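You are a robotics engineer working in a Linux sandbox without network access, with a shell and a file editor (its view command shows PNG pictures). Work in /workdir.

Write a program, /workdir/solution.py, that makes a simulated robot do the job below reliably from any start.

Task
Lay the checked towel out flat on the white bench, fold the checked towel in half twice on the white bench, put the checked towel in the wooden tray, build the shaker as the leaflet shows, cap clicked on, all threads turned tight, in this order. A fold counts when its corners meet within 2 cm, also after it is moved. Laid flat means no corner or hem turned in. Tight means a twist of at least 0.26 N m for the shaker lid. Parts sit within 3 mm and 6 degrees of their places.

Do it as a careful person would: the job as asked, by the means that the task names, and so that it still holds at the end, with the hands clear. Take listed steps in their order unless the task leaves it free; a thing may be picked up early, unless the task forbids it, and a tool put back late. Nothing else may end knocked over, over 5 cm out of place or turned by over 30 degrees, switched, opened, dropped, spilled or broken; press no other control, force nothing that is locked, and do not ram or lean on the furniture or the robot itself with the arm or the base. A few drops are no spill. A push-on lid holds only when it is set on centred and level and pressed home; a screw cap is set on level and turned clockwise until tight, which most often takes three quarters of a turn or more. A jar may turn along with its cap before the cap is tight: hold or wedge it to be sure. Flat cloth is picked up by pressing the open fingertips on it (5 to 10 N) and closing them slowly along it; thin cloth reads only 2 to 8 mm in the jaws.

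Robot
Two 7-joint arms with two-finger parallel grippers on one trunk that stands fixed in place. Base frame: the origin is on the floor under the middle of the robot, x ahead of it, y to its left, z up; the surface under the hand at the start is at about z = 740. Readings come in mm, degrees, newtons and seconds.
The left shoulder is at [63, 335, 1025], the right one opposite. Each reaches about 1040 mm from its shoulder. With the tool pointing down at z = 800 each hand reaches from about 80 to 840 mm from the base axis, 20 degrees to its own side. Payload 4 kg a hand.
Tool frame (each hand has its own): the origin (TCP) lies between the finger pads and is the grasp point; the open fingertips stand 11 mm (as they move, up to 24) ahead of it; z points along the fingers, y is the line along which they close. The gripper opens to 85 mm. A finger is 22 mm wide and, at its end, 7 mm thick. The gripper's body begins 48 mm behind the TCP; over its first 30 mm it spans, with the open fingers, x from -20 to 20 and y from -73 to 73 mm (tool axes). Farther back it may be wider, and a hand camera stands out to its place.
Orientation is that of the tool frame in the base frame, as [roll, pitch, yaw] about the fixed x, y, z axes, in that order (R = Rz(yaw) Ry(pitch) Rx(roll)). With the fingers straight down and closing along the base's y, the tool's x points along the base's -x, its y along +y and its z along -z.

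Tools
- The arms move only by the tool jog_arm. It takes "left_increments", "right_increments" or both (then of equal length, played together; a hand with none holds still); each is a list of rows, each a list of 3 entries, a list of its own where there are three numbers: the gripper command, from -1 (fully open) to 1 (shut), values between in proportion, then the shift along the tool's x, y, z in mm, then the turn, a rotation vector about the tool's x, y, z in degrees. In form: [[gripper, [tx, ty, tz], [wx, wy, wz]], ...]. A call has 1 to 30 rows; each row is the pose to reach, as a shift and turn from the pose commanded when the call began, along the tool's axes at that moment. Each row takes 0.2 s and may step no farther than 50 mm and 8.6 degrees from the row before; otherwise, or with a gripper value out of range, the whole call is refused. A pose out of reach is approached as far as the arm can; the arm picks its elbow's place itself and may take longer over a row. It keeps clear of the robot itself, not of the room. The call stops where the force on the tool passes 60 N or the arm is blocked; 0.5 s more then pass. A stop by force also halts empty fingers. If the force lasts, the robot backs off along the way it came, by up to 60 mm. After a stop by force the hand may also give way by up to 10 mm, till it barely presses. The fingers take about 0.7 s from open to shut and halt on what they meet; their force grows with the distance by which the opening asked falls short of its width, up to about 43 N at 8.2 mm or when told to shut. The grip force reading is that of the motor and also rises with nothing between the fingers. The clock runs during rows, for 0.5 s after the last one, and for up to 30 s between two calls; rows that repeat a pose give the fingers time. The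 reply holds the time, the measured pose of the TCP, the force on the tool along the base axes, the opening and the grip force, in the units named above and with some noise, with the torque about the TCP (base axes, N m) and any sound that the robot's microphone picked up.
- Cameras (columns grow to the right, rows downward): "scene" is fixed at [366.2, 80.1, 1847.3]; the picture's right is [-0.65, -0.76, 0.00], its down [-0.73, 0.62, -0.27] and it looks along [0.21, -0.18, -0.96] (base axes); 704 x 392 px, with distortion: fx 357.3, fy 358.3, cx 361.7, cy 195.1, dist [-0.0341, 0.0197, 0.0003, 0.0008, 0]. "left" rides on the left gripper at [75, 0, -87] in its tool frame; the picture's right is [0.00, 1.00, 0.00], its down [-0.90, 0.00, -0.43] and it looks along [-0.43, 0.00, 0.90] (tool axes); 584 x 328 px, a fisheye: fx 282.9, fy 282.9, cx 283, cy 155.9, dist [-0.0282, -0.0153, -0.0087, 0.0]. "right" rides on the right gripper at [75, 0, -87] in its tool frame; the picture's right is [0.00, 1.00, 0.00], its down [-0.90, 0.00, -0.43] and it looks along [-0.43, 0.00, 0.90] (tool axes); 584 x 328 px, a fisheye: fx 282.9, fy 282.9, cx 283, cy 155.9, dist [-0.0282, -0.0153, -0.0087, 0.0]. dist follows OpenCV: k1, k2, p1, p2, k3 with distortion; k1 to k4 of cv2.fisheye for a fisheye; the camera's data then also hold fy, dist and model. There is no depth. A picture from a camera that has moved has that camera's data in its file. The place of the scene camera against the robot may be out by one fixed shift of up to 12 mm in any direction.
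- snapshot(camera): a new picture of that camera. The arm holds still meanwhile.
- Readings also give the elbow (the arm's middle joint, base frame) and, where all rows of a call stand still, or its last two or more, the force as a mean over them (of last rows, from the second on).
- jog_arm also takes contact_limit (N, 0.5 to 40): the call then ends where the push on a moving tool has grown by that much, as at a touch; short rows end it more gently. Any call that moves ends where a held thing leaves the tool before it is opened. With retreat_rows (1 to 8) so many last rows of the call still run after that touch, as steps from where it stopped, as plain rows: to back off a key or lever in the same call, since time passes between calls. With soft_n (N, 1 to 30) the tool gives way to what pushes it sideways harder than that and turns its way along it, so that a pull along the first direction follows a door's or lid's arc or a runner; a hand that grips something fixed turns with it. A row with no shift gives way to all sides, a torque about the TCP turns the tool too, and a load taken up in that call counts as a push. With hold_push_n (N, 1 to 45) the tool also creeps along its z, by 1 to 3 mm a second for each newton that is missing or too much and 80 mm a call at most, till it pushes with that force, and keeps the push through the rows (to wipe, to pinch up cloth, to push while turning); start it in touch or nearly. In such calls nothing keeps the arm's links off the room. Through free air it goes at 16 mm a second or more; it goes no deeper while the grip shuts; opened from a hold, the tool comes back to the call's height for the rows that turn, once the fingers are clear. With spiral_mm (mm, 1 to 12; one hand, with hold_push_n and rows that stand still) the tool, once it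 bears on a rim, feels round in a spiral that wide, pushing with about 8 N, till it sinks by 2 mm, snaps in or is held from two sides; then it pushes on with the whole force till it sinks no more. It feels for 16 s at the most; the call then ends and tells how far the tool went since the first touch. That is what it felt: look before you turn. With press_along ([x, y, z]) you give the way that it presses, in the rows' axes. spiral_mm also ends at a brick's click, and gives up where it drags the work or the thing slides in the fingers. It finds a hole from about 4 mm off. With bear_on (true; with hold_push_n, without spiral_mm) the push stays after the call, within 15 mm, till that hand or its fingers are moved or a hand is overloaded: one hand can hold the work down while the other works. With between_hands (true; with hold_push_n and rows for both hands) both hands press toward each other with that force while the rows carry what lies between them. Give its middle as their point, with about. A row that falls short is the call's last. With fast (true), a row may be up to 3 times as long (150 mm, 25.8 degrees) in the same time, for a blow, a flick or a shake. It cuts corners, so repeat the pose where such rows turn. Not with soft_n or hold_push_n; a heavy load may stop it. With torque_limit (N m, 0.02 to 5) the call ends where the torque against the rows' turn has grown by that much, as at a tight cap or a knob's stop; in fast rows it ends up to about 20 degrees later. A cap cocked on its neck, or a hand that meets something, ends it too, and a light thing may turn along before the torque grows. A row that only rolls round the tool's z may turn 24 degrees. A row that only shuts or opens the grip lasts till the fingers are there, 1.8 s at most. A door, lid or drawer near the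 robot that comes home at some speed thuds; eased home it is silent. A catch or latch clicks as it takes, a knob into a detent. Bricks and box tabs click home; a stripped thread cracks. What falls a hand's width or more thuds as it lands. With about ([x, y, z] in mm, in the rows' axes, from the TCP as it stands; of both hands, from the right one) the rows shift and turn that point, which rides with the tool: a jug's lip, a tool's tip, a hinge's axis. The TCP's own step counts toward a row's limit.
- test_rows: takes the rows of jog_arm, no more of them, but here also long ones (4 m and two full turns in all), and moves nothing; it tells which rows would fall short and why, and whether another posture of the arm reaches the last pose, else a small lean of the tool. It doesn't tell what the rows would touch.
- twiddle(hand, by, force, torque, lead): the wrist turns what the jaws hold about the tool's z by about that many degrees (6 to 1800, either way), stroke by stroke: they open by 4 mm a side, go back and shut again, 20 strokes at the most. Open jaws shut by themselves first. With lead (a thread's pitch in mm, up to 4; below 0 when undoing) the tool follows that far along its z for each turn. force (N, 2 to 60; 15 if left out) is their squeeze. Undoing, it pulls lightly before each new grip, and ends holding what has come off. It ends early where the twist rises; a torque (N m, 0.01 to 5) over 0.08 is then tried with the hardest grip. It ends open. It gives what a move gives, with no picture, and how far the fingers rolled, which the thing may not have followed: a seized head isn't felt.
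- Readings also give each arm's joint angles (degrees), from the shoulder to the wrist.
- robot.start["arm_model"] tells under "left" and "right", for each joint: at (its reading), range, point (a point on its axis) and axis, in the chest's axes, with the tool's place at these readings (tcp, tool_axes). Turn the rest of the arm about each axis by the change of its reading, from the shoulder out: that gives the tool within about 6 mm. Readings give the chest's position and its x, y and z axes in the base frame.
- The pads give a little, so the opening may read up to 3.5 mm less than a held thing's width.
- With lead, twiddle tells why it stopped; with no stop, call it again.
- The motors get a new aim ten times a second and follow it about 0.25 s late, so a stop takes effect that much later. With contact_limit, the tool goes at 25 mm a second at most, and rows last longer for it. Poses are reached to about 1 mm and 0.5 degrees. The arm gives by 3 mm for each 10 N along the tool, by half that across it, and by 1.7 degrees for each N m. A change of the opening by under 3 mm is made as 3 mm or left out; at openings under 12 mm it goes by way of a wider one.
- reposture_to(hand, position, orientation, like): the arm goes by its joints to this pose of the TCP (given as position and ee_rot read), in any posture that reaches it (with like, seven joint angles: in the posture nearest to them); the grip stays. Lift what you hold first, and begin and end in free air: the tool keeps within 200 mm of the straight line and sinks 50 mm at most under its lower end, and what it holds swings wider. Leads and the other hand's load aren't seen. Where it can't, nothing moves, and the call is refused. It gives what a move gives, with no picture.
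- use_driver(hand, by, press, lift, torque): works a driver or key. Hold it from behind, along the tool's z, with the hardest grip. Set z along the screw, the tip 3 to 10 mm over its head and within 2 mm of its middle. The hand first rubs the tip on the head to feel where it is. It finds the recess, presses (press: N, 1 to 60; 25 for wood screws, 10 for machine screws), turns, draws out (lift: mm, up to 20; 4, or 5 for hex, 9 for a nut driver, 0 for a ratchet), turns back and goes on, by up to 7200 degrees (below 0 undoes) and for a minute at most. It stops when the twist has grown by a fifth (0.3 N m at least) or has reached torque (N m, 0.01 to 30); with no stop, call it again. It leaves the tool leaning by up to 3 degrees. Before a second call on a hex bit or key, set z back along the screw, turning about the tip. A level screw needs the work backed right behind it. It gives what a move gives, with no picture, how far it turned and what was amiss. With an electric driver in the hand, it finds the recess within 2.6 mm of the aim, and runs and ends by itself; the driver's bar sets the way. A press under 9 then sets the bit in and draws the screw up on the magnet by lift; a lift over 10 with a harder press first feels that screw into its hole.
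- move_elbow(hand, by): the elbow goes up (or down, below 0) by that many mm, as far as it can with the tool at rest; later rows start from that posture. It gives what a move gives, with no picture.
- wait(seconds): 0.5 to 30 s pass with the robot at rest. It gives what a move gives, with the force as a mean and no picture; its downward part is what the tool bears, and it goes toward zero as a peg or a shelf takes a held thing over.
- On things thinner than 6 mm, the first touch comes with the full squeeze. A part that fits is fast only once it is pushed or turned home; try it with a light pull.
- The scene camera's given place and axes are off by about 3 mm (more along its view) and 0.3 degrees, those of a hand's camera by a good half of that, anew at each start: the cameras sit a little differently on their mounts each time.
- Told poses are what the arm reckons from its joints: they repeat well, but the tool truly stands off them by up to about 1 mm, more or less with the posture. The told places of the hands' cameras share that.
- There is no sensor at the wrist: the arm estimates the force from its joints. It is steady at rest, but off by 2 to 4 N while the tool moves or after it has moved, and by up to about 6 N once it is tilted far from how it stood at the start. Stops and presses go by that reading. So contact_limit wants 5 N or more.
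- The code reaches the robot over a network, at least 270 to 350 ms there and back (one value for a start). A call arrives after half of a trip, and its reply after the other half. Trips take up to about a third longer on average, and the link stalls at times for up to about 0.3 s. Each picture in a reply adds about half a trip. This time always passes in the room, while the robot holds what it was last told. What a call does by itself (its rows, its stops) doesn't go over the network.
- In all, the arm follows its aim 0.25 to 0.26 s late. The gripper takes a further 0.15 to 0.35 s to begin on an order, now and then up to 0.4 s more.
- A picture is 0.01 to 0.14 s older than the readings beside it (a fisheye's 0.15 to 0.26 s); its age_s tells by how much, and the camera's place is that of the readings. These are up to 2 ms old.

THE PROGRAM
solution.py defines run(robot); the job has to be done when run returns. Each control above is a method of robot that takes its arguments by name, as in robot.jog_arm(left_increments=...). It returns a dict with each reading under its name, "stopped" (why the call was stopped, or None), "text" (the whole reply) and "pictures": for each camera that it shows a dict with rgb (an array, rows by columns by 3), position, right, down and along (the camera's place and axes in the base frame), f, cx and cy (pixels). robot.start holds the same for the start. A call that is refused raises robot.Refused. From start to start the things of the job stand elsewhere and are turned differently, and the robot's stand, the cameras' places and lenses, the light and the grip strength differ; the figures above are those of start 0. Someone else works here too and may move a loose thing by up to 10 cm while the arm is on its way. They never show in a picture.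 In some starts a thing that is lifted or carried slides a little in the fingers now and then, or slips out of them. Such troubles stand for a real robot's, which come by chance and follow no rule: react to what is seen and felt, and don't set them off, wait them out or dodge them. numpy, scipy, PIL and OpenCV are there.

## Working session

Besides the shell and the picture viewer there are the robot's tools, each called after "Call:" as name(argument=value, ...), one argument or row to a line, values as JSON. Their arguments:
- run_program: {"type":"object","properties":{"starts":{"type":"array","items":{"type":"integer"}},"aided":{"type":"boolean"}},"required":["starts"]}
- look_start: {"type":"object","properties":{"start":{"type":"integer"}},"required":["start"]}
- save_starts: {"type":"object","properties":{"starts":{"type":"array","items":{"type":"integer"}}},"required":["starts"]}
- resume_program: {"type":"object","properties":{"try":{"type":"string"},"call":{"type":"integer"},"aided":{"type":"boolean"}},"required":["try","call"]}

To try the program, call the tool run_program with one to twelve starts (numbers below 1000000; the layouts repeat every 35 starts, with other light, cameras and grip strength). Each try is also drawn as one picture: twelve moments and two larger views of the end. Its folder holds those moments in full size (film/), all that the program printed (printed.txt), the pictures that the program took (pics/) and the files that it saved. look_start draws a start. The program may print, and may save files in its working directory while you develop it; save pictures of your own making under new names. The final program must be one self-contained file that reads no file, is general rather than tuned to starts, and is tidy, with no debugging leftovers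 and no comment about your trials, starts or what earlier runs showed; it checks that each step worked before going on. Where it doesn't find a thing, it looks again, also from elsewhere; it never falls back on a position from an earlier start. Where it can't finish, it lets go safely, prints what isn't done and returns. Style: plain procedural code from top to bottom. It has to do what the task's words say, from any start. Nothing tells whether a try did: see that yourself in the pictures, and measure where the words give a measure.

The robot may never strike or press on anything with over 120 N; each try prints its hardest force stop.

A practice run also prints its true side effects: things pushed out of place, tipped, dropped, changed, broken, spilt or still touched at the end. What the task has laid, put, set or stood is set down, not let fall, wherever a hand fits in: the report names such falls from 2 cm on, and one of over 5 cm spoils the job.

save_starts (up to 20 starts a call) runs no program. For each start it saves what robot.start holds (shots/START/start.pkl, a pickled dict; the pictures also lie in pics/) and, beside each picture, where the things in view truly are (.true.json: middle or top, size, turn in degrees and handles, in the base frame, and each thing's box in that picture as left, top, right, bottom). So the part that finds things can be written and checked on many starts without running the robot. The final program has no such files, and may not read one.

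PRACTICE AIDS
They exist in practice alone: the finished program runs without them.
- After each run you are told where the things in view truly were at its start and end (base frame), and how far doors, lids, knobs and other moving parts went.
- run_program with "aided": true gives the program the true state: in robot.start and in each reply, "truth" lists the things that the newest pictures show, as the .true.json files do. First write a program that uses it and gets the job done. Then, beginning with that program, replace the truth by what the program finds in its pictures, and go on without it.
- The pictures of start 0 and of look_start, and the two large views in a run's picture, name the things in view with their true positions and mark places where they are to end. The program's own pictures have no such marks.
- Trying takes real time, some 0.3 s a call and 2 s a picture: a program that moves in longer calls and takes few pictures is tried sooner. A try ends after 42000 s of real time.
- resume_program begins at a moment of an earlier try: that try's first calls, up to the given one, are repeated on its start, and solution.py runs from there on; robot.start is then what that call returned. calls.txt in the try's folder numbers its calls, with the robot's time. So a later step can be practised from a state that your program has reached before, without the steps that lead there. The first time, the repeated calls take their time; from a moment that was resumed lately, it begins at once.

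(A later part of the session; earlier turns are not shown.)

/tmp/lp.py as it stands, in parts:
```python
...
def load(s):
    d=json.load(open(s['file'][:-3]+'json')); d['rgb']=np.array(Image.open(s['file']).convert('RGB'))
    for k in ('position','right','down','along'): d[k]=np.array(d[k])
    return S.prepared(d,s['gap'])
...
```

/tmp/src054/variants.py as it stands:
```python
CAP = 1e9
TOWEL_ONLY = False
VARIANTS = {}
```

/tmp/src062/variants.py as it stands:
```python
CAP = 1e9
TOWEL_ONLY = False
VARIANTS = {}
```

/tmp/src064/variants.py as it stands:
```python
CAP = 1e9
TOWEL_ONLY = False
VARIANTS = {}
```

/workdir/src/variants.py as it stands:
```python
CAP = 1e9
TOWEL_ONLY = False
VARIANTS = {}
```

Call:
run_program(
  starts=[1190,1191,1192,1193,1194,1195,1196,1197,1198,1199,1200,1201],
)

```text
start 1190: the program ran to its end; ended at 619 s after 227 calls; force stops 0; side effects: none; picture: runs/064_start1190/film.png
truly, at the start (base frame, mm): checked towel middle [554.0, -120.0, 743.0], its own corners [[347.0, 43.0, 744.0], [586.0, -129.0, 743.0], [723.0, -298.0, 741.0], [488.0, -103.0, 742.0]], 57% lying open; white bench top [680.0, 210.0, 740.0], turned -90.0 degrees; linen tray top [576.0, 215.0, 746.0], turned -75.0 degrees; shaker bottle middle [656.0, -438.0, 823.0], turned -16.0 degrees; wire mixing ball middle [441.0, -326.0, 768.0], turned -88.0 degrees; strainer middle [531.0, -323.0, 767.0], turned -88.0 degrees; carry ring middle [533.0, -407.0, 752.0], turned -88.0 degrees; shaker lid middle [409.0, -460.0, 764.0], turned -154.0 degrees; spout cap middle [663.0, -356.0, 758.0], turned 114.0 degrees; wooden tray middle [576.0, 215.0, 752.0], turned -75.0 degrees; grey draining board middle [533.0, -365.0, 746.0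], turned -88.0 degrees
truly, at the end (base frame, mm): checked towel middle [570.0, 228.0, 750.0], its own corners [[473.0, 144.0, 752.0], [477.0, 137.0, 747.0], [478.0, 137.0, 749.0], [482.0, 133.0, 750.0]], 27% lying open; white bench top [680.0, 210.0, 740.0], turned -90.0 degrees; linen tray top [570.0, 237.0, 746.0], turned -75.0 degrees; shaker bottle middle [580.0, -101.0, 815.0], turned -14.0 degrees; carry ring middle [594.0, -100.0, 868.0], turned -88.0 degrees; shaker lid middle [580.0, -101.0, 893.0], turned -159.0 degrees; spout cap middle [580.0, -101.0, 906.0], turned 113.0 degrees; wooden tray middle [570.0, 237.0, 752.0], turned -75.0 degrees; grey draining board middle [533.0, -365.0, 746.0], turned -88.0 degrees; shaker leaflet middle [896.0, -166.0, 873.0], turned -96.0 degrees; pink t-shirt middle [521.0, 483.0, 773.0], its own corners (two of the hem, then the upper outer ends) [[516.0, 484.0, 768.0], [520.0, 457.0, 741.0], [539.0, 532.0, 741.0], [565.0, 384.0, 741.0]], the middle of its top edge [593.0, 473.0, 742.0], 18% lying open
The towel lies folded in the tray and the shaker is built.

start 1191: the program ran to its end; ended at 626 s after 233 calls; force stops 0; side effects: none; picture: runs/064_start1191/film.png
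truly, at the start (base frame, mm): checked towel middle [604.0, -120.0, 743.0], its own corners [[397.0, 43.0, 744.0], [636.0, -129.0, 743.0], [773.0, -298.0, 741.0], [538.0, -103.0, 742.0]], 57% lying open; white bench top [730.0, 210.0, 740.0], turned -90.0 degrees; linen tray top [608.0, 223.0, 746.0], turned -98.0 degrees; shaker bottle middle [650.0, -398.0, 823.0], turned -90.0 degrees; wire mixing ball middle [470.0, -318.0, 768.0], turned -90.0 degrees; strainer middle [560.0, -318.0, 767.0], turned -90.0 degrees; carry ring middle [558.0, -402.0, 752.0], turned -90.0 degrees; shaker lid middle [446.0, -442.0, 765.0], turned -126.0 degrees; spout cap middle [748.0, -433.0, 750.0], turned 161.0 degrees; grey draining board middle [560.0, -360.0, 746.0], turned -90.0 degrees; wooden tray middle [608.0, 223.0, 752.0], turned -98.0 degrees
truly, at the end (base frame, mm): checked towel middle [606.0, 213.0, 751.0], its own corners [[486.0, 163.0, 751.0], [485.0, 164.0, 747.0], [488.0, 160.0, 748.0], [485.0, 159.0, 749.0]], 27% lying open; white bench top [730.0, 210.0, 740.0], turned -90.0 degrees; linen tray top [608.0, 223.0, 746.0], turned -98.0 degrees; shaker bottle middle [580.0, -100.0, 815.0], turned -91.0 degrees; carry ring middle [594.0, -99.0, 868.0], turned -90.0 degrees; shaker lid middle [580.0, -100.0, 893.0], turned -126.0 degrees; spout cap middle [580.0, -100.0, 906.0], turned 149.0 degrees; wooden tray middle [608.0, 223.0, 752.0], turned -98.0 degrees; grey draining board middle [560.0, -361.0, 746.0], turned -90.0 degrees; shaker leaflet middle [957.0, -224.0, 873.0], turned -88.0 degrees; pink t-shirt middle [571.0, 483.0, 773.0], its own corners (two of the hem, then the upper outer ends) [[566.0, 484.0, 768.0], [570.0, 457.0, 741.0], [589.0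, 532.0, 741.0], [615.0, 384.0, 741.0]], the middle of its top edge [643.0, 473.0, 742.0], 18% lying open
The towel lies folded in the tray and the shaker is built.

start 1192: the program ran to its end; ended at 625 s after 243 calls; force stops 0; side effects: none; picture: runs/064_start1192/film.png
truly, at the start (base frame, mm): checked towel middle [604.0, -220.0, 743.0], its own corners [[397.0, -57.0, 744.0], [636.0, -229.0, 743.0], [773.0, -398.0, 741.0], [538.0, -203.0, 742.0]], 57% lying open; white bench top [730.0, 110.0, 740.0], turned -90.0 degrees; linen tray top [698.0, 138.0, 746.0], turned -99.0 degrees; shaker bottle middle [668.0, -516.0, 823.0], turned -124.0 degrees; wire mixing ball middle [470.0, -418.0, 768.0], turned -90.0 degrees; strainer middle [560.0, -418.0, 767.0], turned -90.0 degrees; carry ring middle [558.0, -502.0, 752.0], turned -90.0 degrees; shaker lid middle [427.0, -483.0, 767.0], turned -173.0 degrees; spout cap middle [472.0, -562.0, 750.0], turned -161.0 degrees; grey draining board middle [560.0, -460.0, 746.0], turned -90.0 degrees; wooden tray middle [698.0, 138.0, 752.0], turned -99.0 degrees
truly, at the end (base frame, mm): checked towel middle [690.0, 131.0, 750.0], its own corners [[567.0, 84.0, 753.0], [569.0, 81.0, 747.0], [572.0, 80.0, 748.0], [570.0, 77.0, 750.0]], 27% lying open; white bench top [730.0, 110.0, 740.0], turned -90.0 degrees; linen tray top [698.0, 138.0, 746.0], turned -99.0 degrees; shaker bottle middle [581.0, -197.0, 815.0], turned -129.0 degrees; carry ring middle [594.0, -199.0, 868.0], turned -99.0 degrees; shaker lid middle [581.0, -197.0, 893.0], turned -179.0 degrees; spout cap middle [581.0, -197.0, 906.0], turned -160.0 degrees; wooden tray middle [698.0, 138.0, 752.0], turned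 -99.0 degrees; grey draining board middle [560.0, -460.0, 746.0], turned -90.0 degrees; shaker leaflet middle [943.0, -322.0, 873.0], turned -91.0 degrees; pink t-shirt middle [571.0, 383.0, 773.0], its own corners (two of the hem, then the upper outer ends) [[566.0, 385.0, 768.0], [570.0, 357.0, 741.0], [589.0, 432.0, 741.0], [615.0, 284.0, 741.0]], the middle of its top edge [643.0, 373.0, 742.0], 18% lying open
The towel lies folded in the tray and the shaker is built.

start 1193: the program ran to its end; ended at 650 s after 252 calls; force stops 0; side effects: none; picture: runs/064_start1193/film.png
truly, at the start (base frame, mm): checked towel middle [604.0, -120.0, 743.0], its own corners [[397.0, 43.0, 744.0], [636.0, -129.0, 743.0], [773.0, -298.0, 741.0], [538.0, -103.0, 742.0]], 57% lying open; white bench top [730.0, 210.0, 740.0], turned -90.0 degrees; linen tray top [582.0, 166.0, 746.0], turned -87.0 degrees; shaker bottle middle [689.0, -421.0, 823.0], turned 116.0 degrees; wire mixing ball middle [470.0, -318.0, 768.0], turned -90.0 degrees; strainer middle [560.0, -318.0, 767.0], turned -90.0 degrees; carry ring middle [558.0, -402.0, 752.0], turned -90.0 degrees; shaker lid middle [448.0, -444.0, 765.0], turned 37.0 degrees; spout cap middle [461.0, -243.0, 750.0], turned -18.0 degrees; grey draining board middle [560.0, -360.0, 746.0], turned -90.0 degrees; wooden tray middle [582.0, 166.0, 752.0], turned -87.0 degrees
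truly, at the end (base frame, mm): checked towel middle [590.0, 198.0, 750.0], its own corners [[480.0, 130.0, 752.0], [482.0, 128.0, 747.0], [483.0, 124.0, 748.0], [481.0, 125.0, 750.0]], 27% lying open; white bench top [730.0, 210.0, 740.0], turned -90.0 degrees; linen tray top [581.0, 206.0, 746.0], turned -87.0 degrees; shaker bottle middle [581.0, -97.0, 815.0], turned 107.0 degrees; carry ring middle [594.0, -103.0, 868.0], turned -116.0 degrees; shaker lid middle [581.0, -97.0, 893.0], turned 24.0 degrees; spout cap middle [581.0, -97.0, 906.0], turned -16.0 degrees; wooden tray middle [581.0, 206.0, 752.0], turned -87.0 degrees; grey draining board middle [560.0, -360.0, 746.0], turned -90.0 degrees; shaker leaflet middle [938.0, -147.0, 873.0], turned -93.0 degrees; pink t-shirt middle [571.0, 483.0, 773.0], its own corners (two of the hem, then the upper outer ends) [[566.0, 485.0, 768.0], [570.0, 457.0, 741.0], [589.0, 532.0, 741.0], [615.0, 384.0, 741.0]], the middle of its top edge [643.0, 473.0, 742.0], 18% lying open
The towel lies folded in the tray and the shaker is built.

start 1194: the program ran to its end; ended at 672 s after 261 calls; force stops 0; side effects: none; picture: runs/064_start1194/film.png
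truly, at the start (base frame, mm): checked towel middle [554.0, -120.0, 743.0], its own corners [[347.0, 43.0, 744.0], [586.0, -129.0, 743.0], [723.0, -298.0, 741.0], [488.0, -103.0, 742.0]], 57% lying open; white bench top [680.0, 210.0, 740.0], turned -90.0 degrees; linen tray top [584.0, 244.0, 746.0], turned -79.0 degrees; shaker bottle middle [739.0, -370.0, 806.0], turned -86.0 degrees; wire mixing ball middle [421.0, -414.0, 767.0], turned -33.0 degrees; strainer middle [510.0, -318.0, 767.0], turned -90.0 degrees; carry ring middle [488.0, -427.0, 752.0], turned -120.0 degrees; shaker lid middle [364.0, -418.0, 764.0], turned 78.0 degrees; spout cap middle [597.0, -418.0, 758.0], turned 103.0 degrees; grey draining board middle [510.0, -360.0, 746.0], turned -90.0 degrees
truly, at the end (base frame, mm): checked towel middle [586.0, 238.0, 751.0], its own corners [[484.0, 161.0, 751.0], [486.0, 158.0, 747.0], [488.0, 152.0, 748.0], [486.0, 157.0, 750.0]], 27% lying open; white bench top [680.0, 210.0, 740.0], turned -90.0 degrees; linen tray top [584.0, 244.0, 746.0], turned -79.0 degrees; shaker bottle middle [582.0, -100.0, 815.0], turned -145.0 degrees; carry ring middle [593.0, -106.0, 868.0], turned -121.0 degrees; shaker lid middle [582.0, -100.0, 893.0], turned 71.0 degrees; spout cap middle [582.0, -100.0, 906.0], turned 107.0 degrees; wooden tray middle [584.0, 244.0, 752.0], turned -79.0 degrees; grey draining board middle [507.0, -360.0, 746.0], turned -90.0 degrees; shaker leaflet middle [897.0, -241.0, 873.0], turned -95.0 degrees; pink t-shirt middle [521.0, 483.0, 773.0], its own corners (two of the hem, then the upper outer ends) [[516.0, 485.0, 768.0], [520.0, 457.0, 741.0], [539.0, 532.0, 741.0], [565.0, 384.0, 741.0]], the middle of its top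 edge [593.0, 473.0, 742.0], 18% lying open
The towel lies folded in the tray and the shaker is built.

start 1195: the program ran to its end; ended at 664 s after 253 calls; force stops 0; side effects: none; picture: runs/064_start1195/film.png
truly, at the start (base frame, mm): checked towel middle [604.0, -170.0, 743.0], its own corners [[397.0, -7.0, 744.0], [636.0, -179.0, 743.0], [773.0, -348.0, 741.0], [538.0, -153.0, 742.0]], 57% lying open; white bench top [730.0, 160.0, 740.0], turned -90.0 degrees; linen tray top [548.0, 141.0, 746.0], turned -89.0 degrees; shaker bottle middle [650.0, -448.0, 823.0], turned -90.0 degrees; wire mixing ball middle [401.0, -376.0, 759.0], turned -83.0 degrees; strainer middle [560.0, -368.0, 767.0], turned -90.0 degrees; carry ring middle [558.0, -452.0, 752.0], turned -90.0 degrees; shaker lid middle [462.0, -452.0, 767.0], turned -90.0 degrees; spout cap middle [783.0, -435.0, 750.0], turned 170.0 degrees; grey draining board middle [560.0, -410.0, 746.0], turned -90.0 degrees; wooden tray middle [548.0, 141.0, 752.0], turned -89.0 degrees
truly, at the end (base frame, mm): checked towel middle [554.0, 146.0, 750.0], its own corners [[445.0, 76.0, 754.0], [443.0, 80.0, 747.0], [446.0, 75.0, 748.0], [446.0, 71.0, 750.0]], 27% lying open; white bench top [730.0, 160.0, 740.0], turned -90.0 degrees; linen tray top [548.0, 156.0, 746.0], turned -89.0 degrees; shaker bottle middle [581.0, -154.0, 815.0], turned -101.0 degrees; carry ring middle [593.0, -162.0, 868.0], turned -124.0 degrees; shaker lid middle [581.0, -154.0, 893.0], turned -102.0 degrees; spout cap middle [581.0, -154.0, 906.0], turned 175.0 degrees; wooden tray middle [548.0, 156.0, 752.0], turned -89.0 degrees; grey draining board middle [560.0, -410.0, 746.0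], turned -90.0 degrees; shaker leaflet middle [935.0, -255.0, 873.0], turned -94.0 degrees; pink t-shirt middle [571.0, 433.0, 773.0], its own corners (two of the hem, then the upper outer ends) [[566.0, 434.0, 768.0], [570.0, 407.0, 741.0], [589.0, 482.0, 741.0], [615.0, 334.0, 741.0]], the middle of its top edge [643.0, 423.0, 742.0], 18% lying open
The towel lies folded in the tray and the shaker is built.

start 1196: the program ran to its end; ended at 648 s after 238 calls; force stops 0; side effects: none; picture: runs/064_start1196/film.png
truly, at the start (base frame, mm): checked towel middle [554.0, -120.0, 743.0], its own corners [[347.0, 43.0, 744.0], [586.0, -129.0, 743.0], [723.0, -298.0, 741.0], [488.0, -103.0, 742.0]], 57% lying open; white bench top [680.0, 210.0, 740.0], turned -90.0 degrees; linen tray top [570.0, 249.0, 746.0], turned -93.0 degrees; shaker bottle middle [653.0, -436.0, 823.0], turned 28.0 degrees; wire mixing ball middle [444.0, -251.0, 759.0], turned 13.0 degrees; strainer middle [523.0, -329.0, 767.0], turned -88.0 degrees; carry ring middle [524.0, -413.0, 752.0], turned -88.0 degrees; shaker lid middle [417.0, -468.0, 763.0], turned 53.0 degrees; spout cap middle [608.0, -327.0, 758.0], turned -88.0 degrees; grey draining board middle [524.0, -371.0, 746.0], turned -88.0 degrees
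truly, at the end (base frame, mm): checked towel middle [568.0, 243.0, 751.0], its own corners [[450.0, 193.0, 753.0], [450.0, 184.0, 747.0], [451.0, 182.0, 748.0], [452.0, 187.0, 750.0]], 27% lying open; white bench top [680.0, 210.0, 740.0], turned -90.0 degrees; linen tray top [570.0, 249.0, 746.0], turned -93.0 degrees; shaker bottle middle [578.0, -95.0, 815.0], turned 21.0 degrees; carry ring middle [591.0, -96.0, 868.0], turned -96.0 degrees; shaker lid middle [578.0, -95.0, 893.0], turned 44.0 degrees; spout cap middle [578.0, -95.0, 906.0], turned -88.0 degrees; wooden tray middle [570.0, 249.0, 752.0], turned -93.0 degrees; shaker leaflet middle [887.0, -193.0, 873.0], turned -98.0 degrees; grey draining board middle [524.0, -371.0, 746.0], turned -88.0 degrees; pink t-shirt middle [521.0, 483.0, 773.0], its own corners (two of the hem, then the upper outer ends) [[516.0, 484.0, 768.0], [520.0, 457.0, 741.0], [539.0, 532.0, 741.0], [565.0, 384.0, 741.0]], the middle of its top edge [593.0, 473.0, 742.0], 18% lying open
The towel lies folded in the tray and the shaker is built.

start 1197: the program ran to its end; ended at 638 s after 238 calls; force stops 0; side effects: none; picture: runs/064_start1197/film.png
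truly, at the start (base frame, mm): checked towel middle [554.0, -120.0, 743.0], its own corners [[347.0, 43.0, 744.0], [586.0, -129.0, 743.0], [723.0, -298.0, 741.0], [488.0, -103.0, 742.0]], 57% lying open; white bench top [680.0, 210.0, 740.0], turned -90.0 degrees; linen tray top [652.0, 212.0, 746.0], turned -116.0 degrees; shaker bottle middle [618.0, -390.0, 823.0], turned -174.0 degrees; wire mixing ball middle [386.0, -332.0, 767.0], turned -121.0 degrees; strainer middle [503.0, -319.0, 767.0], turned -91.0 degrees; carry ring middle [500.0, -403.0, 752.0], turned -91.0 degrees; shaker lid middle [404.0, -402.0, 767.0], turned -91.0 degrees; spout cap middle [588.0, -320.0, 758.0], turned -91.0 degrees; grey draining board middle [502.0, -361.0, 746.0], turned -91.0 degrees; wooden tray middle [652.0, 212.0, 752.0], turned -116.0 degrees
truly, at the end (base frame, mm): checked towel middle [652.0, 215.0, 750.0], its own corners [[524.0, 218.0, 751.0], [527.0, 219.0, 747.0], [525.0, 210.0, 747.0], [524.0, 214.0, 749.0]], 27% lying open; white bench top [680.0, 210.0, 740.0], turned -90.0 degrees; linen tray top [660.0, 228.0, 746.0], turned -115.0 degrees; shaker bottle middle [581.0, -98.0, 815.0], turned -174.0 degrees; carry ring middle [595.0, -98.0, 868.0], turned -90.0 degrees; shaker lid middle [581.0, -98.0, 893.0], turned -94.0 degrees; spout cap middle [581.0, -98.0, 906.0], turned -91.0 degrees; wooden tray middle [660.0, 228.0, 752.0], turned -115.0 degrees; grey draining board middle [503.0, -361.0, 746.0], turned -91.0 degrees; shaker leaflet middle [893.0, -229.0, 873.0], turned -91.0 degrees; pink t-shirt middle [522.0, 483.0, 773.0], its own corners (two of the hem, then the upper outer ends) [[516.0, 485.0, 768.0], [520.0, 457.0, 741.0],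 [539.0, 532.0, 741.0], [566.0, 386.0, 741.0]], the middle of its top edge [593.0, 473.0, 742.0], 17% lying open
The towel lies folded in the tray and the shaker is built.

start 1198: the program ran to its end; ended at 11 s after 7 calls; force stops 0; side effects: none; picture: runs/064_start1198/film.png
truly, at the start (base frame, mm): checked towel middle [604.0, -120.0, 743.0], its own corners [[397.0, 43.0, 744.0], [636.0, -129.0, 743.0], [773.0, -298.0, 741.0], [538.0, -103.0, 742.0]], 57% lying open; white bench top [730.0, 210.0, 740.0], turned -90.0 degrees; linen tray top [602.0, 245.0, 746.0], turned -100.0 degrees; shaker bottle middle [773.0, -424.0, 769.0], turned -79.0 degrees; wire mixing ball middle [499.0, -334.0, 767.0], turned -71.0 degrees; strainer middle [768.0, -340.0, 759.0], turned 55.0 degrees; carry ring middle [558.0, -402.0, 752.0], turned -90.0 degrees; shaker lid middle [417.0, -445.0, 763.0], turned -110.0 degrees; spout cap middle [637.0, -384.0, 758.0], turned -10.0 degrees; grey draining board middle [560.0, -360.0, 746.0], turned -90.0 degrees
truly, at the end (base frame, mm): checked towel middle [604.0, -120.0, 743.0], its own corners [[397.0, 43.0, 744.0], [636.0, -129.0, 743.0], [773.0, -298.0, 741.0], [538.0, -103.0, 742.0]], 57% lying open; white bench top [730.0, 210.0, 740.0], turned -90.0 degrees; linen tray top [602.0, 245.0, 746.0], turned -100.0 degrees; shaker bottle middle [773.0, -424.0, 769.0], turned -79.0 degrees; wire mixing ball middle [499.0, -334.0, 767.0], turned -71.0 degrees; strainer middle [768.0, -340.0, 759.0], turned 55.0 degrees; carry ring middle [558.0, -402.0, 752.0], turned -90.0 degrees; shaker lid middle [417.0, -445.0, 763.0], turned -110.0 degrees; spout cap middle [637.0, -384.0, 758.0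], turned -10.0 degrees
Stopped: an arm met something on its way. Not done: laying the towel flat, the first fold, the second fold, putting the towel in the tray, building the shaker.

start 1199: the program ran to its end; ended at 598 s after 228 calls; force stops 0; side effects: none; picture: runs/064_start1199/film.png
truly, at the start (base frame, mm): checked towel middle [504.0, -220.0, 743.0], its own corners [[297.0, -57.0, 744.0], [536.0, -229.0, 743.0], [673.0, -398.0, 741.0], [438.0, -203.0, 742.0]], 57% lying open; white bench top [630.0, 110.0, 740.0], turned -90.0 degrees; linen tray top [483.0, 143.0, 746.0], turned -94.0 degrees; shaker bottle middle [601.0, -507.0, 823.0], turned 33.0 degrees; wire mixing ball middle [379.0, -415.0, 768.0], turned -90.0 degrees; strainer middle [469.0, -415.0, 767.0], turned -90.0 degrees; carry ring middle [468.0, -499.0, 752.0], turned -90.0 degrees; shaker lid middle [371.0, -499.0, 767.0], turned -90.0 degrees; spout cap middle [554.0, -415.0, 758.0], turned -90.0 degrees; grey draining board middle [469.0, -457.0, 746.0], turned -90.0 degrees; wooden tray middle [483.0, 143.0, 752.0], turned -94.0 degrees
truly, at the end (base frame, mm): checked towel middle [490.0, 137.0, 750.0], its own corners [[374.0, 76.0, 751.0], [376.0, 75.0, 747.0], [378.0, 70.0, 749.0], [375.0, 72.0, 750.0]], 27% lying open; white bench top [630.0, 110.0, 740.0], turned -90.0 degrees; linen tray top [483.0, 143.0, 746.0], turned -94.0 degrees; shaker bottle middle [535.0, -200.0, 815.0], turned 31.0 degrees; carry ring middle [548.0, -200.0, 868.0], turned -93.0 degrees; shaker lid middle [535.0, -200.0, 893.0], turned -96.0 degrees; spout cap middle [535.0, -200.0, 906.0], turned -95.0 degrees; wooden tray middle [483.0, 143.0,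 752.0], turned -94.0 degrees; shaker leaflet middle [840.0, -264.0, 873.0], turned -90.0 degrees; grey draining board middle [470.0, -458.0, 746.0], turned -90.0 degrees; pink t-shirt middle [471.0, 383.0, 773.0], its own corners (two of the hem, then the upper outer ends) [[466.0, 385.0, 768.0], [470.0, 357.0, 741.0], [489.0, 432.0, 741.0], [515.0, 284.0, 741.0]], the middle of its top edge [543.0, 373.0, 742.0], 18% lying open
The towel lies folded in the tray and the shaker is built.

start 1200: the program ran to its end; ended at 641 s after 239 calls; force stops 0; side effects: none; picture: runs/064_start1200/film.png
truly, at the start (base frame, mm): checked towel middle [504.0, -120.0, 743.0], its own corners [[297.0, 43.0, 744.0], [536.0, -129.0, 743.0], [673.0, -298.0, 741.0], [438.0, -103.0, 742.0]], 57% lying open; white bench top [630.0, 210.0, 740.0], turned -90.0 degrees; linen tray top [560.0, 210.0, 746.0], turned -70.0 degrees; shaker bottle middle [569.0, -399.0, 823.0], turned 139.0 degrees; wire mixing ball middle [370.0, -318.0, 768.0], turned -90.0 degrees; strainer middle [460.0, -318.0, 767.0], turned -90.0 degrees; carry ring middle [458.0, -402.0, 752.0], turned -90.0 degrees; shaker lid middle [322.0, -447.0, 763.0], turned -115.0 degrees; spout cap middle [647.0, -356.0, 750.0], turned 178.0 degrees; grey draining board middle [460.0, -360.0, 746.0], turned -90.0 degrees; wooden tray middle [560.0, 210.0, 752.0], turned -70.0 degrees
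truly, at the end (base frame, mm): checked towel middle [543.0, 237.0, 750.0], its own corners [[454.0, 138.0, 751.0], [458.0, 139.0, 747.0], [455.0, 143.0, 748.0], [461.0, 132.0, 750.0]], 27% lying open; white bench top [630.0, 210.0, 740.0], turned -90.0 degrees; linen tray top [547.0, 248.0, 746.0], turned -71.0 degrees; shaker bottle middle [530.0, -98.0, 815.0], turned 140.0 degrees; carry ring middle [545.0, -98.0, 868.0], turned -90.0 degrees; shaker lid middle [530.0, -98.0, 893.0], turned -119.0 degrees; spout cap middle [530.0, -98.0, 906.0], turned 179.0 degrees; wooden tray middle [547.0, 248.0, 752.0], turned -71.0 degrees; grey draining board middle [460.0, -360.0, 746.0], turned -90.0 degrees; shaker leaflet middle [853.0, -197.0, 873.0], turned -86.0 degrees; pink t-shirt middle [471.0, 483.0, 773.0], its own corners (two of the hem, then the upper outer ends) [[466.0, 485.0, 768.0], [470.0, 457.0, 741.0], [489.0, 532.0, 741.0], [515.0, 384.0, 741.0]], the middle of its top edge [543.0, 473.0, 742.0], 18% lying open
The towel lies folded in the tray and the shaker is built.

start 1201: the program ran to its end; ended at 676 s after 248 calls; force stops 0; side effects: none; picture: runs/064_start1201/film.png
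truly, at the start (base frame, mm): checked towel middle [504.0, -220.0, 743.0], its own corners [[297.0, -57.0, 744.0], [536.0, -229.0, 743.0], [673.0, -398.0, 741.0], [438.0, -203.0, 742.0]], 57% lying open; white bench top [630.0, 110.0, 740.0], turned -90.0 degrees; linen tray top [595.0, 62.0, 746.0], turned -88.0 degrees; shaker bottle middle [550.0, -451.0, 823.0], turned -75.0 degrees; wire mixing ball middle [338.0, -453.0, 767.0], turned 34.0 degrees; strainer middle [460.0, -418.0, 767.0], turned -90.0 degrees; carry ring middle [458.0, -502.0, 752.0], turned -90.0 degrees; shaker lid middle [343.0, -545.0, 764.0], turned 120.0 degrees; spout cap middle [663.0, -490.0, 750.0], turned 34.0 degrees; wooden tray middle [595.0, 62.0, 752.0], turned -88.0 degrees; grey draining board middle [460.0, -460.0, 746.0], turned -90.0 degrees
truly, at the end (base frame, mm): checked towel middle [591.0, 92.0, 750.0], its own corners [[480.0, 24.0, 754.0], [482.0, 26.0, 747.0], [481.0, 24.0, 749.0], [484.0, 19.0, 750.0]], 27% lying open; white bench top [630.0, 110.0, 740.0], turned -90.0 degrees; linen tray top [594.0, 99.0, 746.0], turned -88.0 degrees; shaker bottle middle [534.0, -200.0, 815.0], turned -73.0 degrees; carry ring middle [549.0, -199.0, 868.0], turned -90.0 degrees; shaker lid middle [534.0, -200.0, 893.0], turned 111.0 degrees; spout cap middle [534.0, -200.0, 906.0], turned 36.0 degrees; wooden tray middle [594.0, 99.0, 752.0], turned -88.0 degrees; grey draining board middle [460.0, -460.0, 746.0], turned -90.0 degrees; shaker leaflet middle [845.0, -313.0, 873.0], turned -89.0 degrees; pink t-shirt middle [471.0, 383.0, 773.0], its own corners (two of the hem, then the upper outer ends) [[466.0, 385.0, 768.0], [470.0, 357.0, 741.0], [489.0, 432.0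, 741.0], [515.0, 284.0, 741.0]], the middle of its top edge [543.0, 373.0, 742.0], 18% lying open
The towel lies folded in the tray and the shaker is built.
```

```bash
cd /workdir && cat runs/064_start1198/calls.txt | cut -c1-400; ls runs/064_start1198 runs/064_start1198/film runs/064_start1198/pics
```

```text
1 3.1 s reposture_to
2 3.4 s snapshot
3 4.9 s reposture_to
4 6.0 s jog_arm
5 7.9 s jog_arm
6 8.9 s jog_arm
7 10.7 s jog_arm
runs/064_start1198:
calls.txt
film
film.png
pics
printed.txt
solution.py

runs/064_start1198/film:
00_0s.png
01_0s.png
02_0s.png
03_6s.png
04_6s.png
05_6s.png
06_6s.png
07_6s.png
08_6s.png
09_11s.png
10_11s.png
11_11s.png

runs/064_start1198/pics:
000_left.json
000_left.png
000_right.json
000_right.png
000_scene.json
000_scene.png
002_left.json
002_left.png
```

View /workdir/runs/064_start1198/film.png

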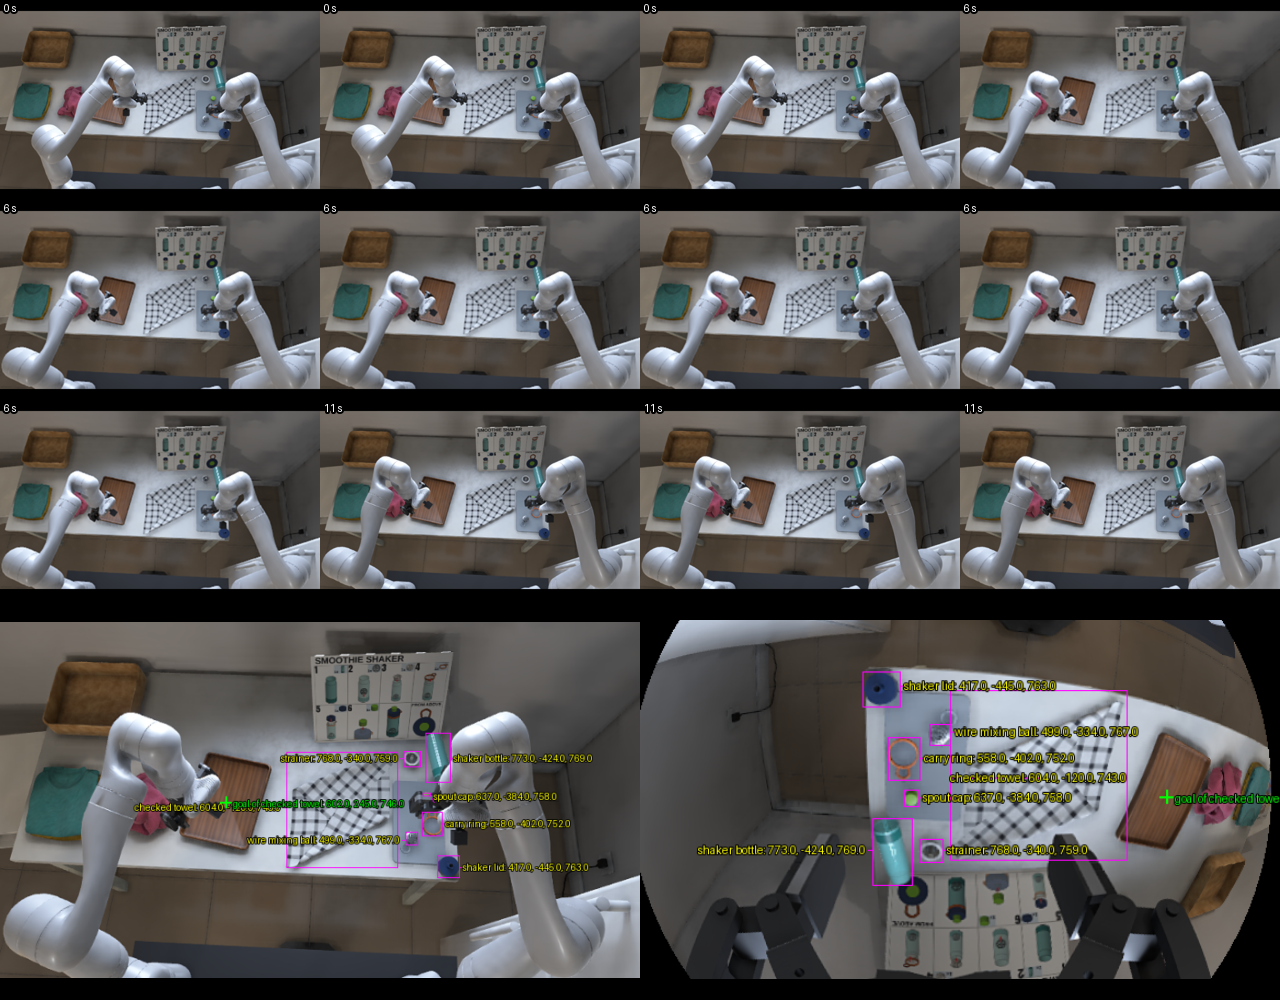

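Call:
save_starts(
  starts=[1198],
)

```text
shots/1198: start.pkl, pics/000_scene.true.json, pics/000_right.true.json, pics/000_left.true.json
```

```bash
cd /workdir && python3 - <<'EOF'
import pickle,glob,numpy as np
s=pickle.load(open('shots/1198/start.pkl','rb'))
for k in s:
    if k.startswith('right') : print(k,s[k])
rows=[]
for f in glob.glob('shots/*/start.pkl'):
    s=pickle.load(open(f,'rb')); n=int(f.split('/')[1])
    rows.append((s['right_elbow'][1],n,n%35,s['right_elbow'],s['right_position'],s['right_ee_rot'],s['right_joint angles']))
for r in sorted(rows)[:40]: print(r[1:3],*[np.round(a).astype(int).tolist() for a in r[3:]])
print(len(rows))
EOF
sed -n 119,147p src/a_motion.py; cat /tmp/kin.py | head -40
```

```text
right_position [421.8, -341.5, 1132.6]
right_ee_rot [-180.0, 0.0, 180.0]
right_force [0.0, 0.0, 0.0]
right_moment [0.0, 0.0, 0.0]
right_finger_gap 85.1
right_finger_force 0.0
right_joint angles [-57.7, 25.9, -87.5, 82.1, 26.0, 96.1, 153.4]
right_elbow [144.8, -486.9, 1406.0]
(1177, 22) [256, -556, 1321] [471, -330, 1048] [-180, 0, 180] [-47, 46, -96, 88, 46, 96, 134]
(2220, 15) [327, -548, 1267] [368, -853, 1023] [-180, 0, -180] [-38, 54, 73, 47, -52, 103, -97]
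(72, 2) [160, -544, 1373] [409, -358, 1114] [-180, 0, 180] [113, -35, 74, 90, 34, 98, 144]
(107, 2) [172, -544, 1369] [416, -350, 1105] [-180, 0, 180] [115, -36, 76, 91, 35, 98, 142]
(1170, 15) [317, -542, 1282] [377, -846, 1022] [-180, 0, -180] [-38, 52, 64, 47, -46, 100, -100]
(9, 9) [166, -534, 1377] [412, -355, 1148] [180, 0, 180] [115, -34, 74, 84, 34, 104, 145]
(118, 13) [205, -531, 1365] [439, -320, 1052] [180, 0, 180] [123, -37, 85, 96, 36, 89, 139]
(48, 13) [217, -529, 1361] [441, -319, 1121] [180, 0, 180] [126, -38, 78, 84, 38, 102, 138]
(3034, 24) [169, -520, 1384] [423, -342, 1128] [-180, 0, 180] [117, -32, 79, 86, 32, 99, 146]
(3043, 33) [187, -520, 1378] [432, -331, 1125] [180, 0, 180] [121, -34, 80, 85, 34, 100, 143]
(5, 5) [153, -519, 1389] [416, -350, 1108] [180, 0, -180] [113, -31, 80, 90, 30, 95, 148]
(24, 24) [175, -510, 1387] [430, -334, 1135] [180, 0, 180] [120, -31, 81, 84, 32, 100, 146]
(3023, 13) [201, -506, 1381] [446, -312, 1116] [180, 0, 180] [-48, 33, -90, 81, 34, 97, 143]
(30, 30) [187, -503, 1387] [440, -319, 1110] [180, 0, -180] [-51, 32, -89, 83, 32, 95, 145]
(1168, 13) [205, -502, 1381] [384, -253, 1140] [-180, 0, 180] [128, -33, 71, 88, 32, 102, 127]
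(3040, 30) [195, -501, 1385] [446, -311, 1074] [180, 0, -180] [-49, 32, -85, 88, 32, 89, 144]
(153, 13) [198, -496, 1386] [447, -310, 1123] [-180, 0, 180] [-47, 32, -88, 80, 32, 98, 144]
(25, 25) [158, -492, 1401] [375, -266, 1126] [180, 0, 180] [118, -28, 73, 92, 26, 96, 135]
(188, 13) [214, -492, 1382] [458, -294, 1071] [180, 0, 180] [-44, 33, -82, 86, 32, 89, 142]
(83, 13) [209, -491, 1384] [455, -297, 1102] [-180, 0, 180] [-44, 32, -85, 82, 32, 94, 143]
(1158, 3) [140, -490, 1406] [417, -348, 1137] [-180, 0, -180] [-60, 26, -89, 82, 26, 97, 154]
(3025, 15) [173, -489, 1398] [382, -258, 1135] [180, 0, 180] [123, -28, 74, 90, 28, 98, 133]
(2115, 15) [172, -489, 1398] [438, -322, 1095] [180, 0, -180] [-52, 28, -84, 86, 28, 90, 149]
(1198, 8) [145, -487, 1406] [422, -342, 1133] [-180, 0, 180] [-58, 26, -88, 82, 26, 96, 153]
(3032, 22) [192, -486, 1393] [472, -342, 1088] [-180, 0, -180] [-47, 30, -75, 81, 29, 90, 154]
(1041, 26) [146, -483, 1408] [424, -340, 1138] [-180, 0, 180] [-57, 25, -86, 81, 26, 97, 154]
(3029, 19) [137, -478, 1411] [372, -272, 1141] [180, 0, 180] [-58, 24, -100, 87, 24, 97, 140]
(26, 26) [184, -478, 1399] [448, -308, 1072] [-180, 0, -180] [-47, 28, -78, 88, 28, 86, 148]
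(2183, 13) [167, -468, 1408] [441, -318, 1145] [180, 0, 180] [-49, 25, -81, 77, 25, 98, 152]
(2113, 13) [153, -458, 1415] [387, -249, 1128] [-180, 0, 180] [-50, 23, -92, 87, 23, 94, 139]
(3011, 1) [150, -458, 1415] [386, -250, 1120] [-180, 0, 180] [-50, 23, -92, 88, 23, 92, 140]
(223, 13) [147, -452, 1418] [388, -248, 1112] [180, 0, 180] [-50, 22, -89, 89, 22, 90, 141]
(3036, 26) [146, -449, 1419] [388, -247, 1110] [180, 0, 180] [-49, 21, -88, 90, 21, 89, 141]
(3, 3) [150, -442, 1420] [440, -320, 1135] [-180, 0, -180] [-47, 21, -72, 79, 20, 94, 158]
(31, 31) [152, -440, 1420] [440, -319, 1077] [180, 0, -180] [-46, 21, -67, 89, 19, 83, 158]
(1, 1) [180, -438, 1413] [459, -291, 1103] [180, 0, -180] [-39, 23, -67, 81, 22, 89, 153]
(12, 12) [190, -438, 1411] [464, -283, 1089] [180, 0, 180] [-37, 24, -66, 82, 22, 87, 152]
(1023, 8) [189, -437, 1411] [463, -284, 1078] [180, 0, 180] [-37, 24, -65, 84, 22, 85, 152]
(3010, 0) [100, -436, 1430] [369, -274, 1132] [180, 0, 180] [-63, 16, -94, 89, 16, 92, 150]
(4, 4) [188, -435, 1412] [464, -283, 1100] [180, 0, 180] [-36, 24, -66, 81, 22, 89, 152]
120
def tool_pose(hand, angles):
    model = now["robot"].start["arm_model"][hand]
    r, p = np.eye(3), np.array(now["robot"].start["chest position"], float)
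    for axis, point, at, angle in zip(model["axis"], model["point"], model["at"], angles):
        step = turn(unit(axis) * (angle - at))
        p, r = p + r @ (point - step @ point), r @ step
    return r @ model["tcp"] + p, r @ np.array(model["tool_axes"]).T


def upright_posture(hand, p, r):
    """Joint angles for this pose with the elbow up."""
    model = now["robot"].start["arm_model"][hand]
    limits = np.array(model["range"])

    def miss(angles):
        position, orientation = tool_pose(hand, angles)
        return np.r_[position - p, 5 * turn_vector(orientation @ r.T), 0.05 * angles[2]]
    best = None
    for roll in (0, 110, -110):
        first = [bearing(p - SHOULDER[hand]) * model["axis"][0][2], 25, 0, 85, 0, 70, roll]
        fit = least_squares(miss, first, bounds=(limits[:, 0] + 3, limits[:, 1] - 3), max_nfev=40)
        if best is None or fit.cost < best.cost - 0.1:
            best = fit
        if best.cost < 0.05:
            break
    return best.x


# ---------------------------------------------------------------- readings and motion
import sys,pickle,numpy as np
sys.path.insert(0,'/workdir')
import final_062 as S
class R: pass
r=R(); r.start=pickle.load(open('/workdir/shots/0/start.pkl','rb')); S.now['robot']=r
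def joints(hand,angles):
    model=r.start['arm_model'][hand]
    R_,p=np.eye(3),np.array(r.start['chest position'],float); out=[]
    for axis,point,at,angle in zip(model['axis'],model['point'],model['at'],angles):
        out.append(p+R_@point)
        step=S.turn(S.unit(axis)*(angle-at))
        p,R_=p+R_@(point-step@point),R_@step
    return out
if __name__=='__main__':
  for yaw,pitch in ((25,-68),(25,-55),(45,-68),(60,-68)):
    print('yaw',yaw,'pitch',pitch)
    for x in (500,560,590,620,690):
      for y in (-180,-290,-400):
        ro=S.turn(yaw*S.UP)@S.turn([0,pitch,0])@S.down(0)
        s=''
        for z in (810,755):
            p=np.array([x,y,z])-16*ro[:,2]
            q=S.upright_posture('right',p,ro); pp,rr=S.tool_pose('right',q)
            s+=f" | q {np.round(q).astype(int)} el {joints('right',q)[3].round()} miss {np.linalg.norm(pp-p):.0f}"
        print(x,y,s)
```

```bash
cd /workdir && sed -n 1,30p src/z_dev.py | cut -c1-200; sed -n 60,154p src/z_dev.py | cut -c1-200; printf 'CAP = 30\nTOWEL_ONLY = False\nVARIANTS = {}\n' > src/variants.py && python3 build.py dev
```

```text
import time, traceback
LOG = open("log.txt", "w")
DEV = dict(n=0, pics=0, tag="", t0=time.time())
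SHORT = {"wire mixing ball": "ball", "strainer": "strainer", "carry ring": "ring", "shaker lid": "lid", "spout cap": "cap", "shaker bottle": "bottle"}


class Cap(BaseException):
    pass


def log(*a):
    print(*a, file=LOG, flush=True)


def log_reply(control, arguments, reply):
    DEV["n"] += 1
    if reply["t"] > CAP:
        raise Cap()
    who = [f.name for f in traceback.extract_stack()[:-2] if f.name not in ("play", "move", "call")][-2:]
    for h in HANDS:
        if arguments.get("hand") == h or h + "_increments" in arguments:
            log(DEV["n"], "t", reply["t"], h[0], reply[h + "_position"], [round(v) for v in reply[h + "_ee_rot"]], "F", reply[h + "_force"], "gap", reply[h + "_finger_gap"], reply[h + "_finger_force"]
    for text in reply["text"].split("\n"):
        if text and not text.startswith(("t:", "left_", "right_", "chest", "left joints allow", "right joints allow", "hardest", "stops so far", "stopped")):
            log("    !!", text)


def mark(tag):

def dump_towel():
    p = np.array([scene["edge"] + 200, scene["middle"][1] - 280, 1000])
    rise(); swing("right", p, lean("right", p, 0))
    p = np.r_[scene["middle"] + [0, 100], 1000]
    move("left", np.r_[max(pos("left")[0], 380), pos("left")[1], 960]); swing("left", p, lean("left", p, -90)); jaws("left", 85)
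    outline = towel_outline([snap("left")], scene["middle"], 330)
    if outline is not None and outline.mean(0)[1] < tray_rim(0, 500):
        c = outline[np.linalg.norm(outline - outline.mean(0), axis=1).argmin()]
        pinch({"left": (c, -90)}, 60)
        sweep({"left": np.r_[c, 1130]}, 9)
        sweep({"left": np.r_[scene["tray"][0] + [0, 60], 1130]}, 9)
        sweep({"left": np.r_[scene["tray"][0] + [0, 40], 830]}, 8)
        let_go(["left"], 50, 160)


def trials(name, offsets):
    grip = None
    for off in offsets:
        if grip is None:
            grip = grasp(name)
            if not bring(name, grip, scene["work"]):
                grip = None
                continue
        work = scene["work"]
        scene["work"] = work + off
        ok = seat(name, grip)
        scene["work"] = work
        log("    >> TRIAL", name, off, ok)
        if ok:
            z = TOP + SEATS[name][0] + grip[2] + 0.3
            play({"right": [(np.r_[work + grip[:2], z], rot("right"), 72)] * 4 + [(np.r_[work + grip[:2], z], rot("right"), 0)] * 5})
            if off is offsets[-1]:
                jaws("right", 72); rise(); del loose[name]
                return
            move("right", pos("right") + 45 * UP, step=10)
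        else:
            rise(TOP + 190 + grip[2])
            set_down(name, grip, side_place())
            grip = None


def trial_run(v):
    stand_bottle()
    fit("strainer", set_on)
    true_up_camera()
    for name in ("ring", "lid"):
        if v.get(name):
            trials(name, v[name])


def cap_trial():
    stand_bottle()
    for k in range(CAPS):
        grip = grasp("cap")
        log("    >> TILT", scene["tilt"])
        tip_over(grip)
    locate("cap")


FORCE = PEEK = False
STOP_L1 = -1


def dev_run(steps):
    s = which(now["robot"])
    v = VARIANTS.get(s, {})
    globals().update(v)
    log("    >> variant", s, v)
    try:
        try:
            if v.get("SKIP"):
                make_room(find_scene())
                raise Trouble("skipped")
            for name, step in steps[:4]:
                log("    >> STEP", name, now["reply"]["t"])
                step()
        except Trouble as e:
            log("    !! TROUBLE", e, [f.name for f in traceback.extract_tb(e.__traceback__)])
            print("TROUBLE", e)
            if not v.get("SKIP"):
                tw("trouble", "left"); snap("right")
                let_go_safely()
            if not TOWEL_ONLY:
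                dump_towel()
        if not TOWEL_ONLY:
            log("    >> STEP shaker", now["reply"]["t"])
            cap_trial() if v.get("CAPS") else trial_run(v) if v.get("ring") or v.get("lid") else build_shaker()
        log("    >> STEP end", now["reply"]["t"])
    except Cap:
        log("    !! CAP")
    except Exception as e:
        log("    !! EXC", traceback.format_exc())
        print("EXC", traceback.format_exc().split("\n")[-2][:100])
        let_go_safely()
```

Call:
run_program(
  starts=[1198],
  aided=true,
)

```text
start 1198: the program ran to its end; ended at 17 s after 13 calls; force stops 0; side effects: none; picture: runs/066_start1198/film.png
truly, at the start (base frame, mm): checked towel middle [604.0, -120.0, 743.0], its own corners [[397.0, 43.0, 744.0], [636.0, -129.0, 743.0], [773.0, -298.0, 741.0], [538.0, -103.0, 742.0]], 57% lying open; white bench top [730.0, 210.0, 740.0], turned -90.0 degrees; linen tray top [602.0, 245.0, 746.0], turned -100.0 degrees; shaker bottle middle [773.0, -424.0, 769.0], turned -79.0 degrees; wire mixing ball middle [499.0, -334.0, 767.0], turned -71.0 degrees; strainer middle [768.0, -340.0, 759.0], turned 55.0 degrees; carry ring middle [558.0, -402.0, 752.0], turned -90.0 degrees; shaker lid middle [417.0, -445.0, 763.0], turned -110.0 degrees; spout cap middle [637.0, -384.0, 758.0], turned -10.0 degrees; grey draining board middle [560.0, -360.0, 746.0], turned -90.0 degrees
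truly, at the end (base frame, mm): checked towel middle [604.0, -120.0, 743.0], its own corners [[397.0, 43.0, 744.0], [636.0, -129.0, 743.0], [773.0, -298.0, 741.0], [538.0, -103.0, 742.0]], 57% lying open; white bench top [730.0, 210.0, 740.0], turned -90.0 degrees; linen tray top [602.0, 245.0, 746.0], turned -100.0 degrees; shaker bottle middle [773.0, -424.0, 769.0], turned -79.0 degrees; wire mixing ball middle [499.0, -334.0, 767.0], turned -71.0 degrees; strainer middle [768.0, -340.0, 759.0], turned 55.0 degrees; carry ring middle [558.0, -402.0, 752.0], turned -90.0 degrees; shaker lid middle [417.0, -445.0, 763.0], turned -110.0 degrees; spout cap middle [637.0, -384.0, 758.0], turned -10.0 degrees
TROUBLE an arm met something on its way
EXC KeyError: 'edge'
```

```bash
cd /workdir && grep -v "AT \|TW \|LF \|TR " runs/065_start1198/log.txt | cut -c1-330
```

```text
grep: runs/065_start1198/log.txt: No such file or directory
```

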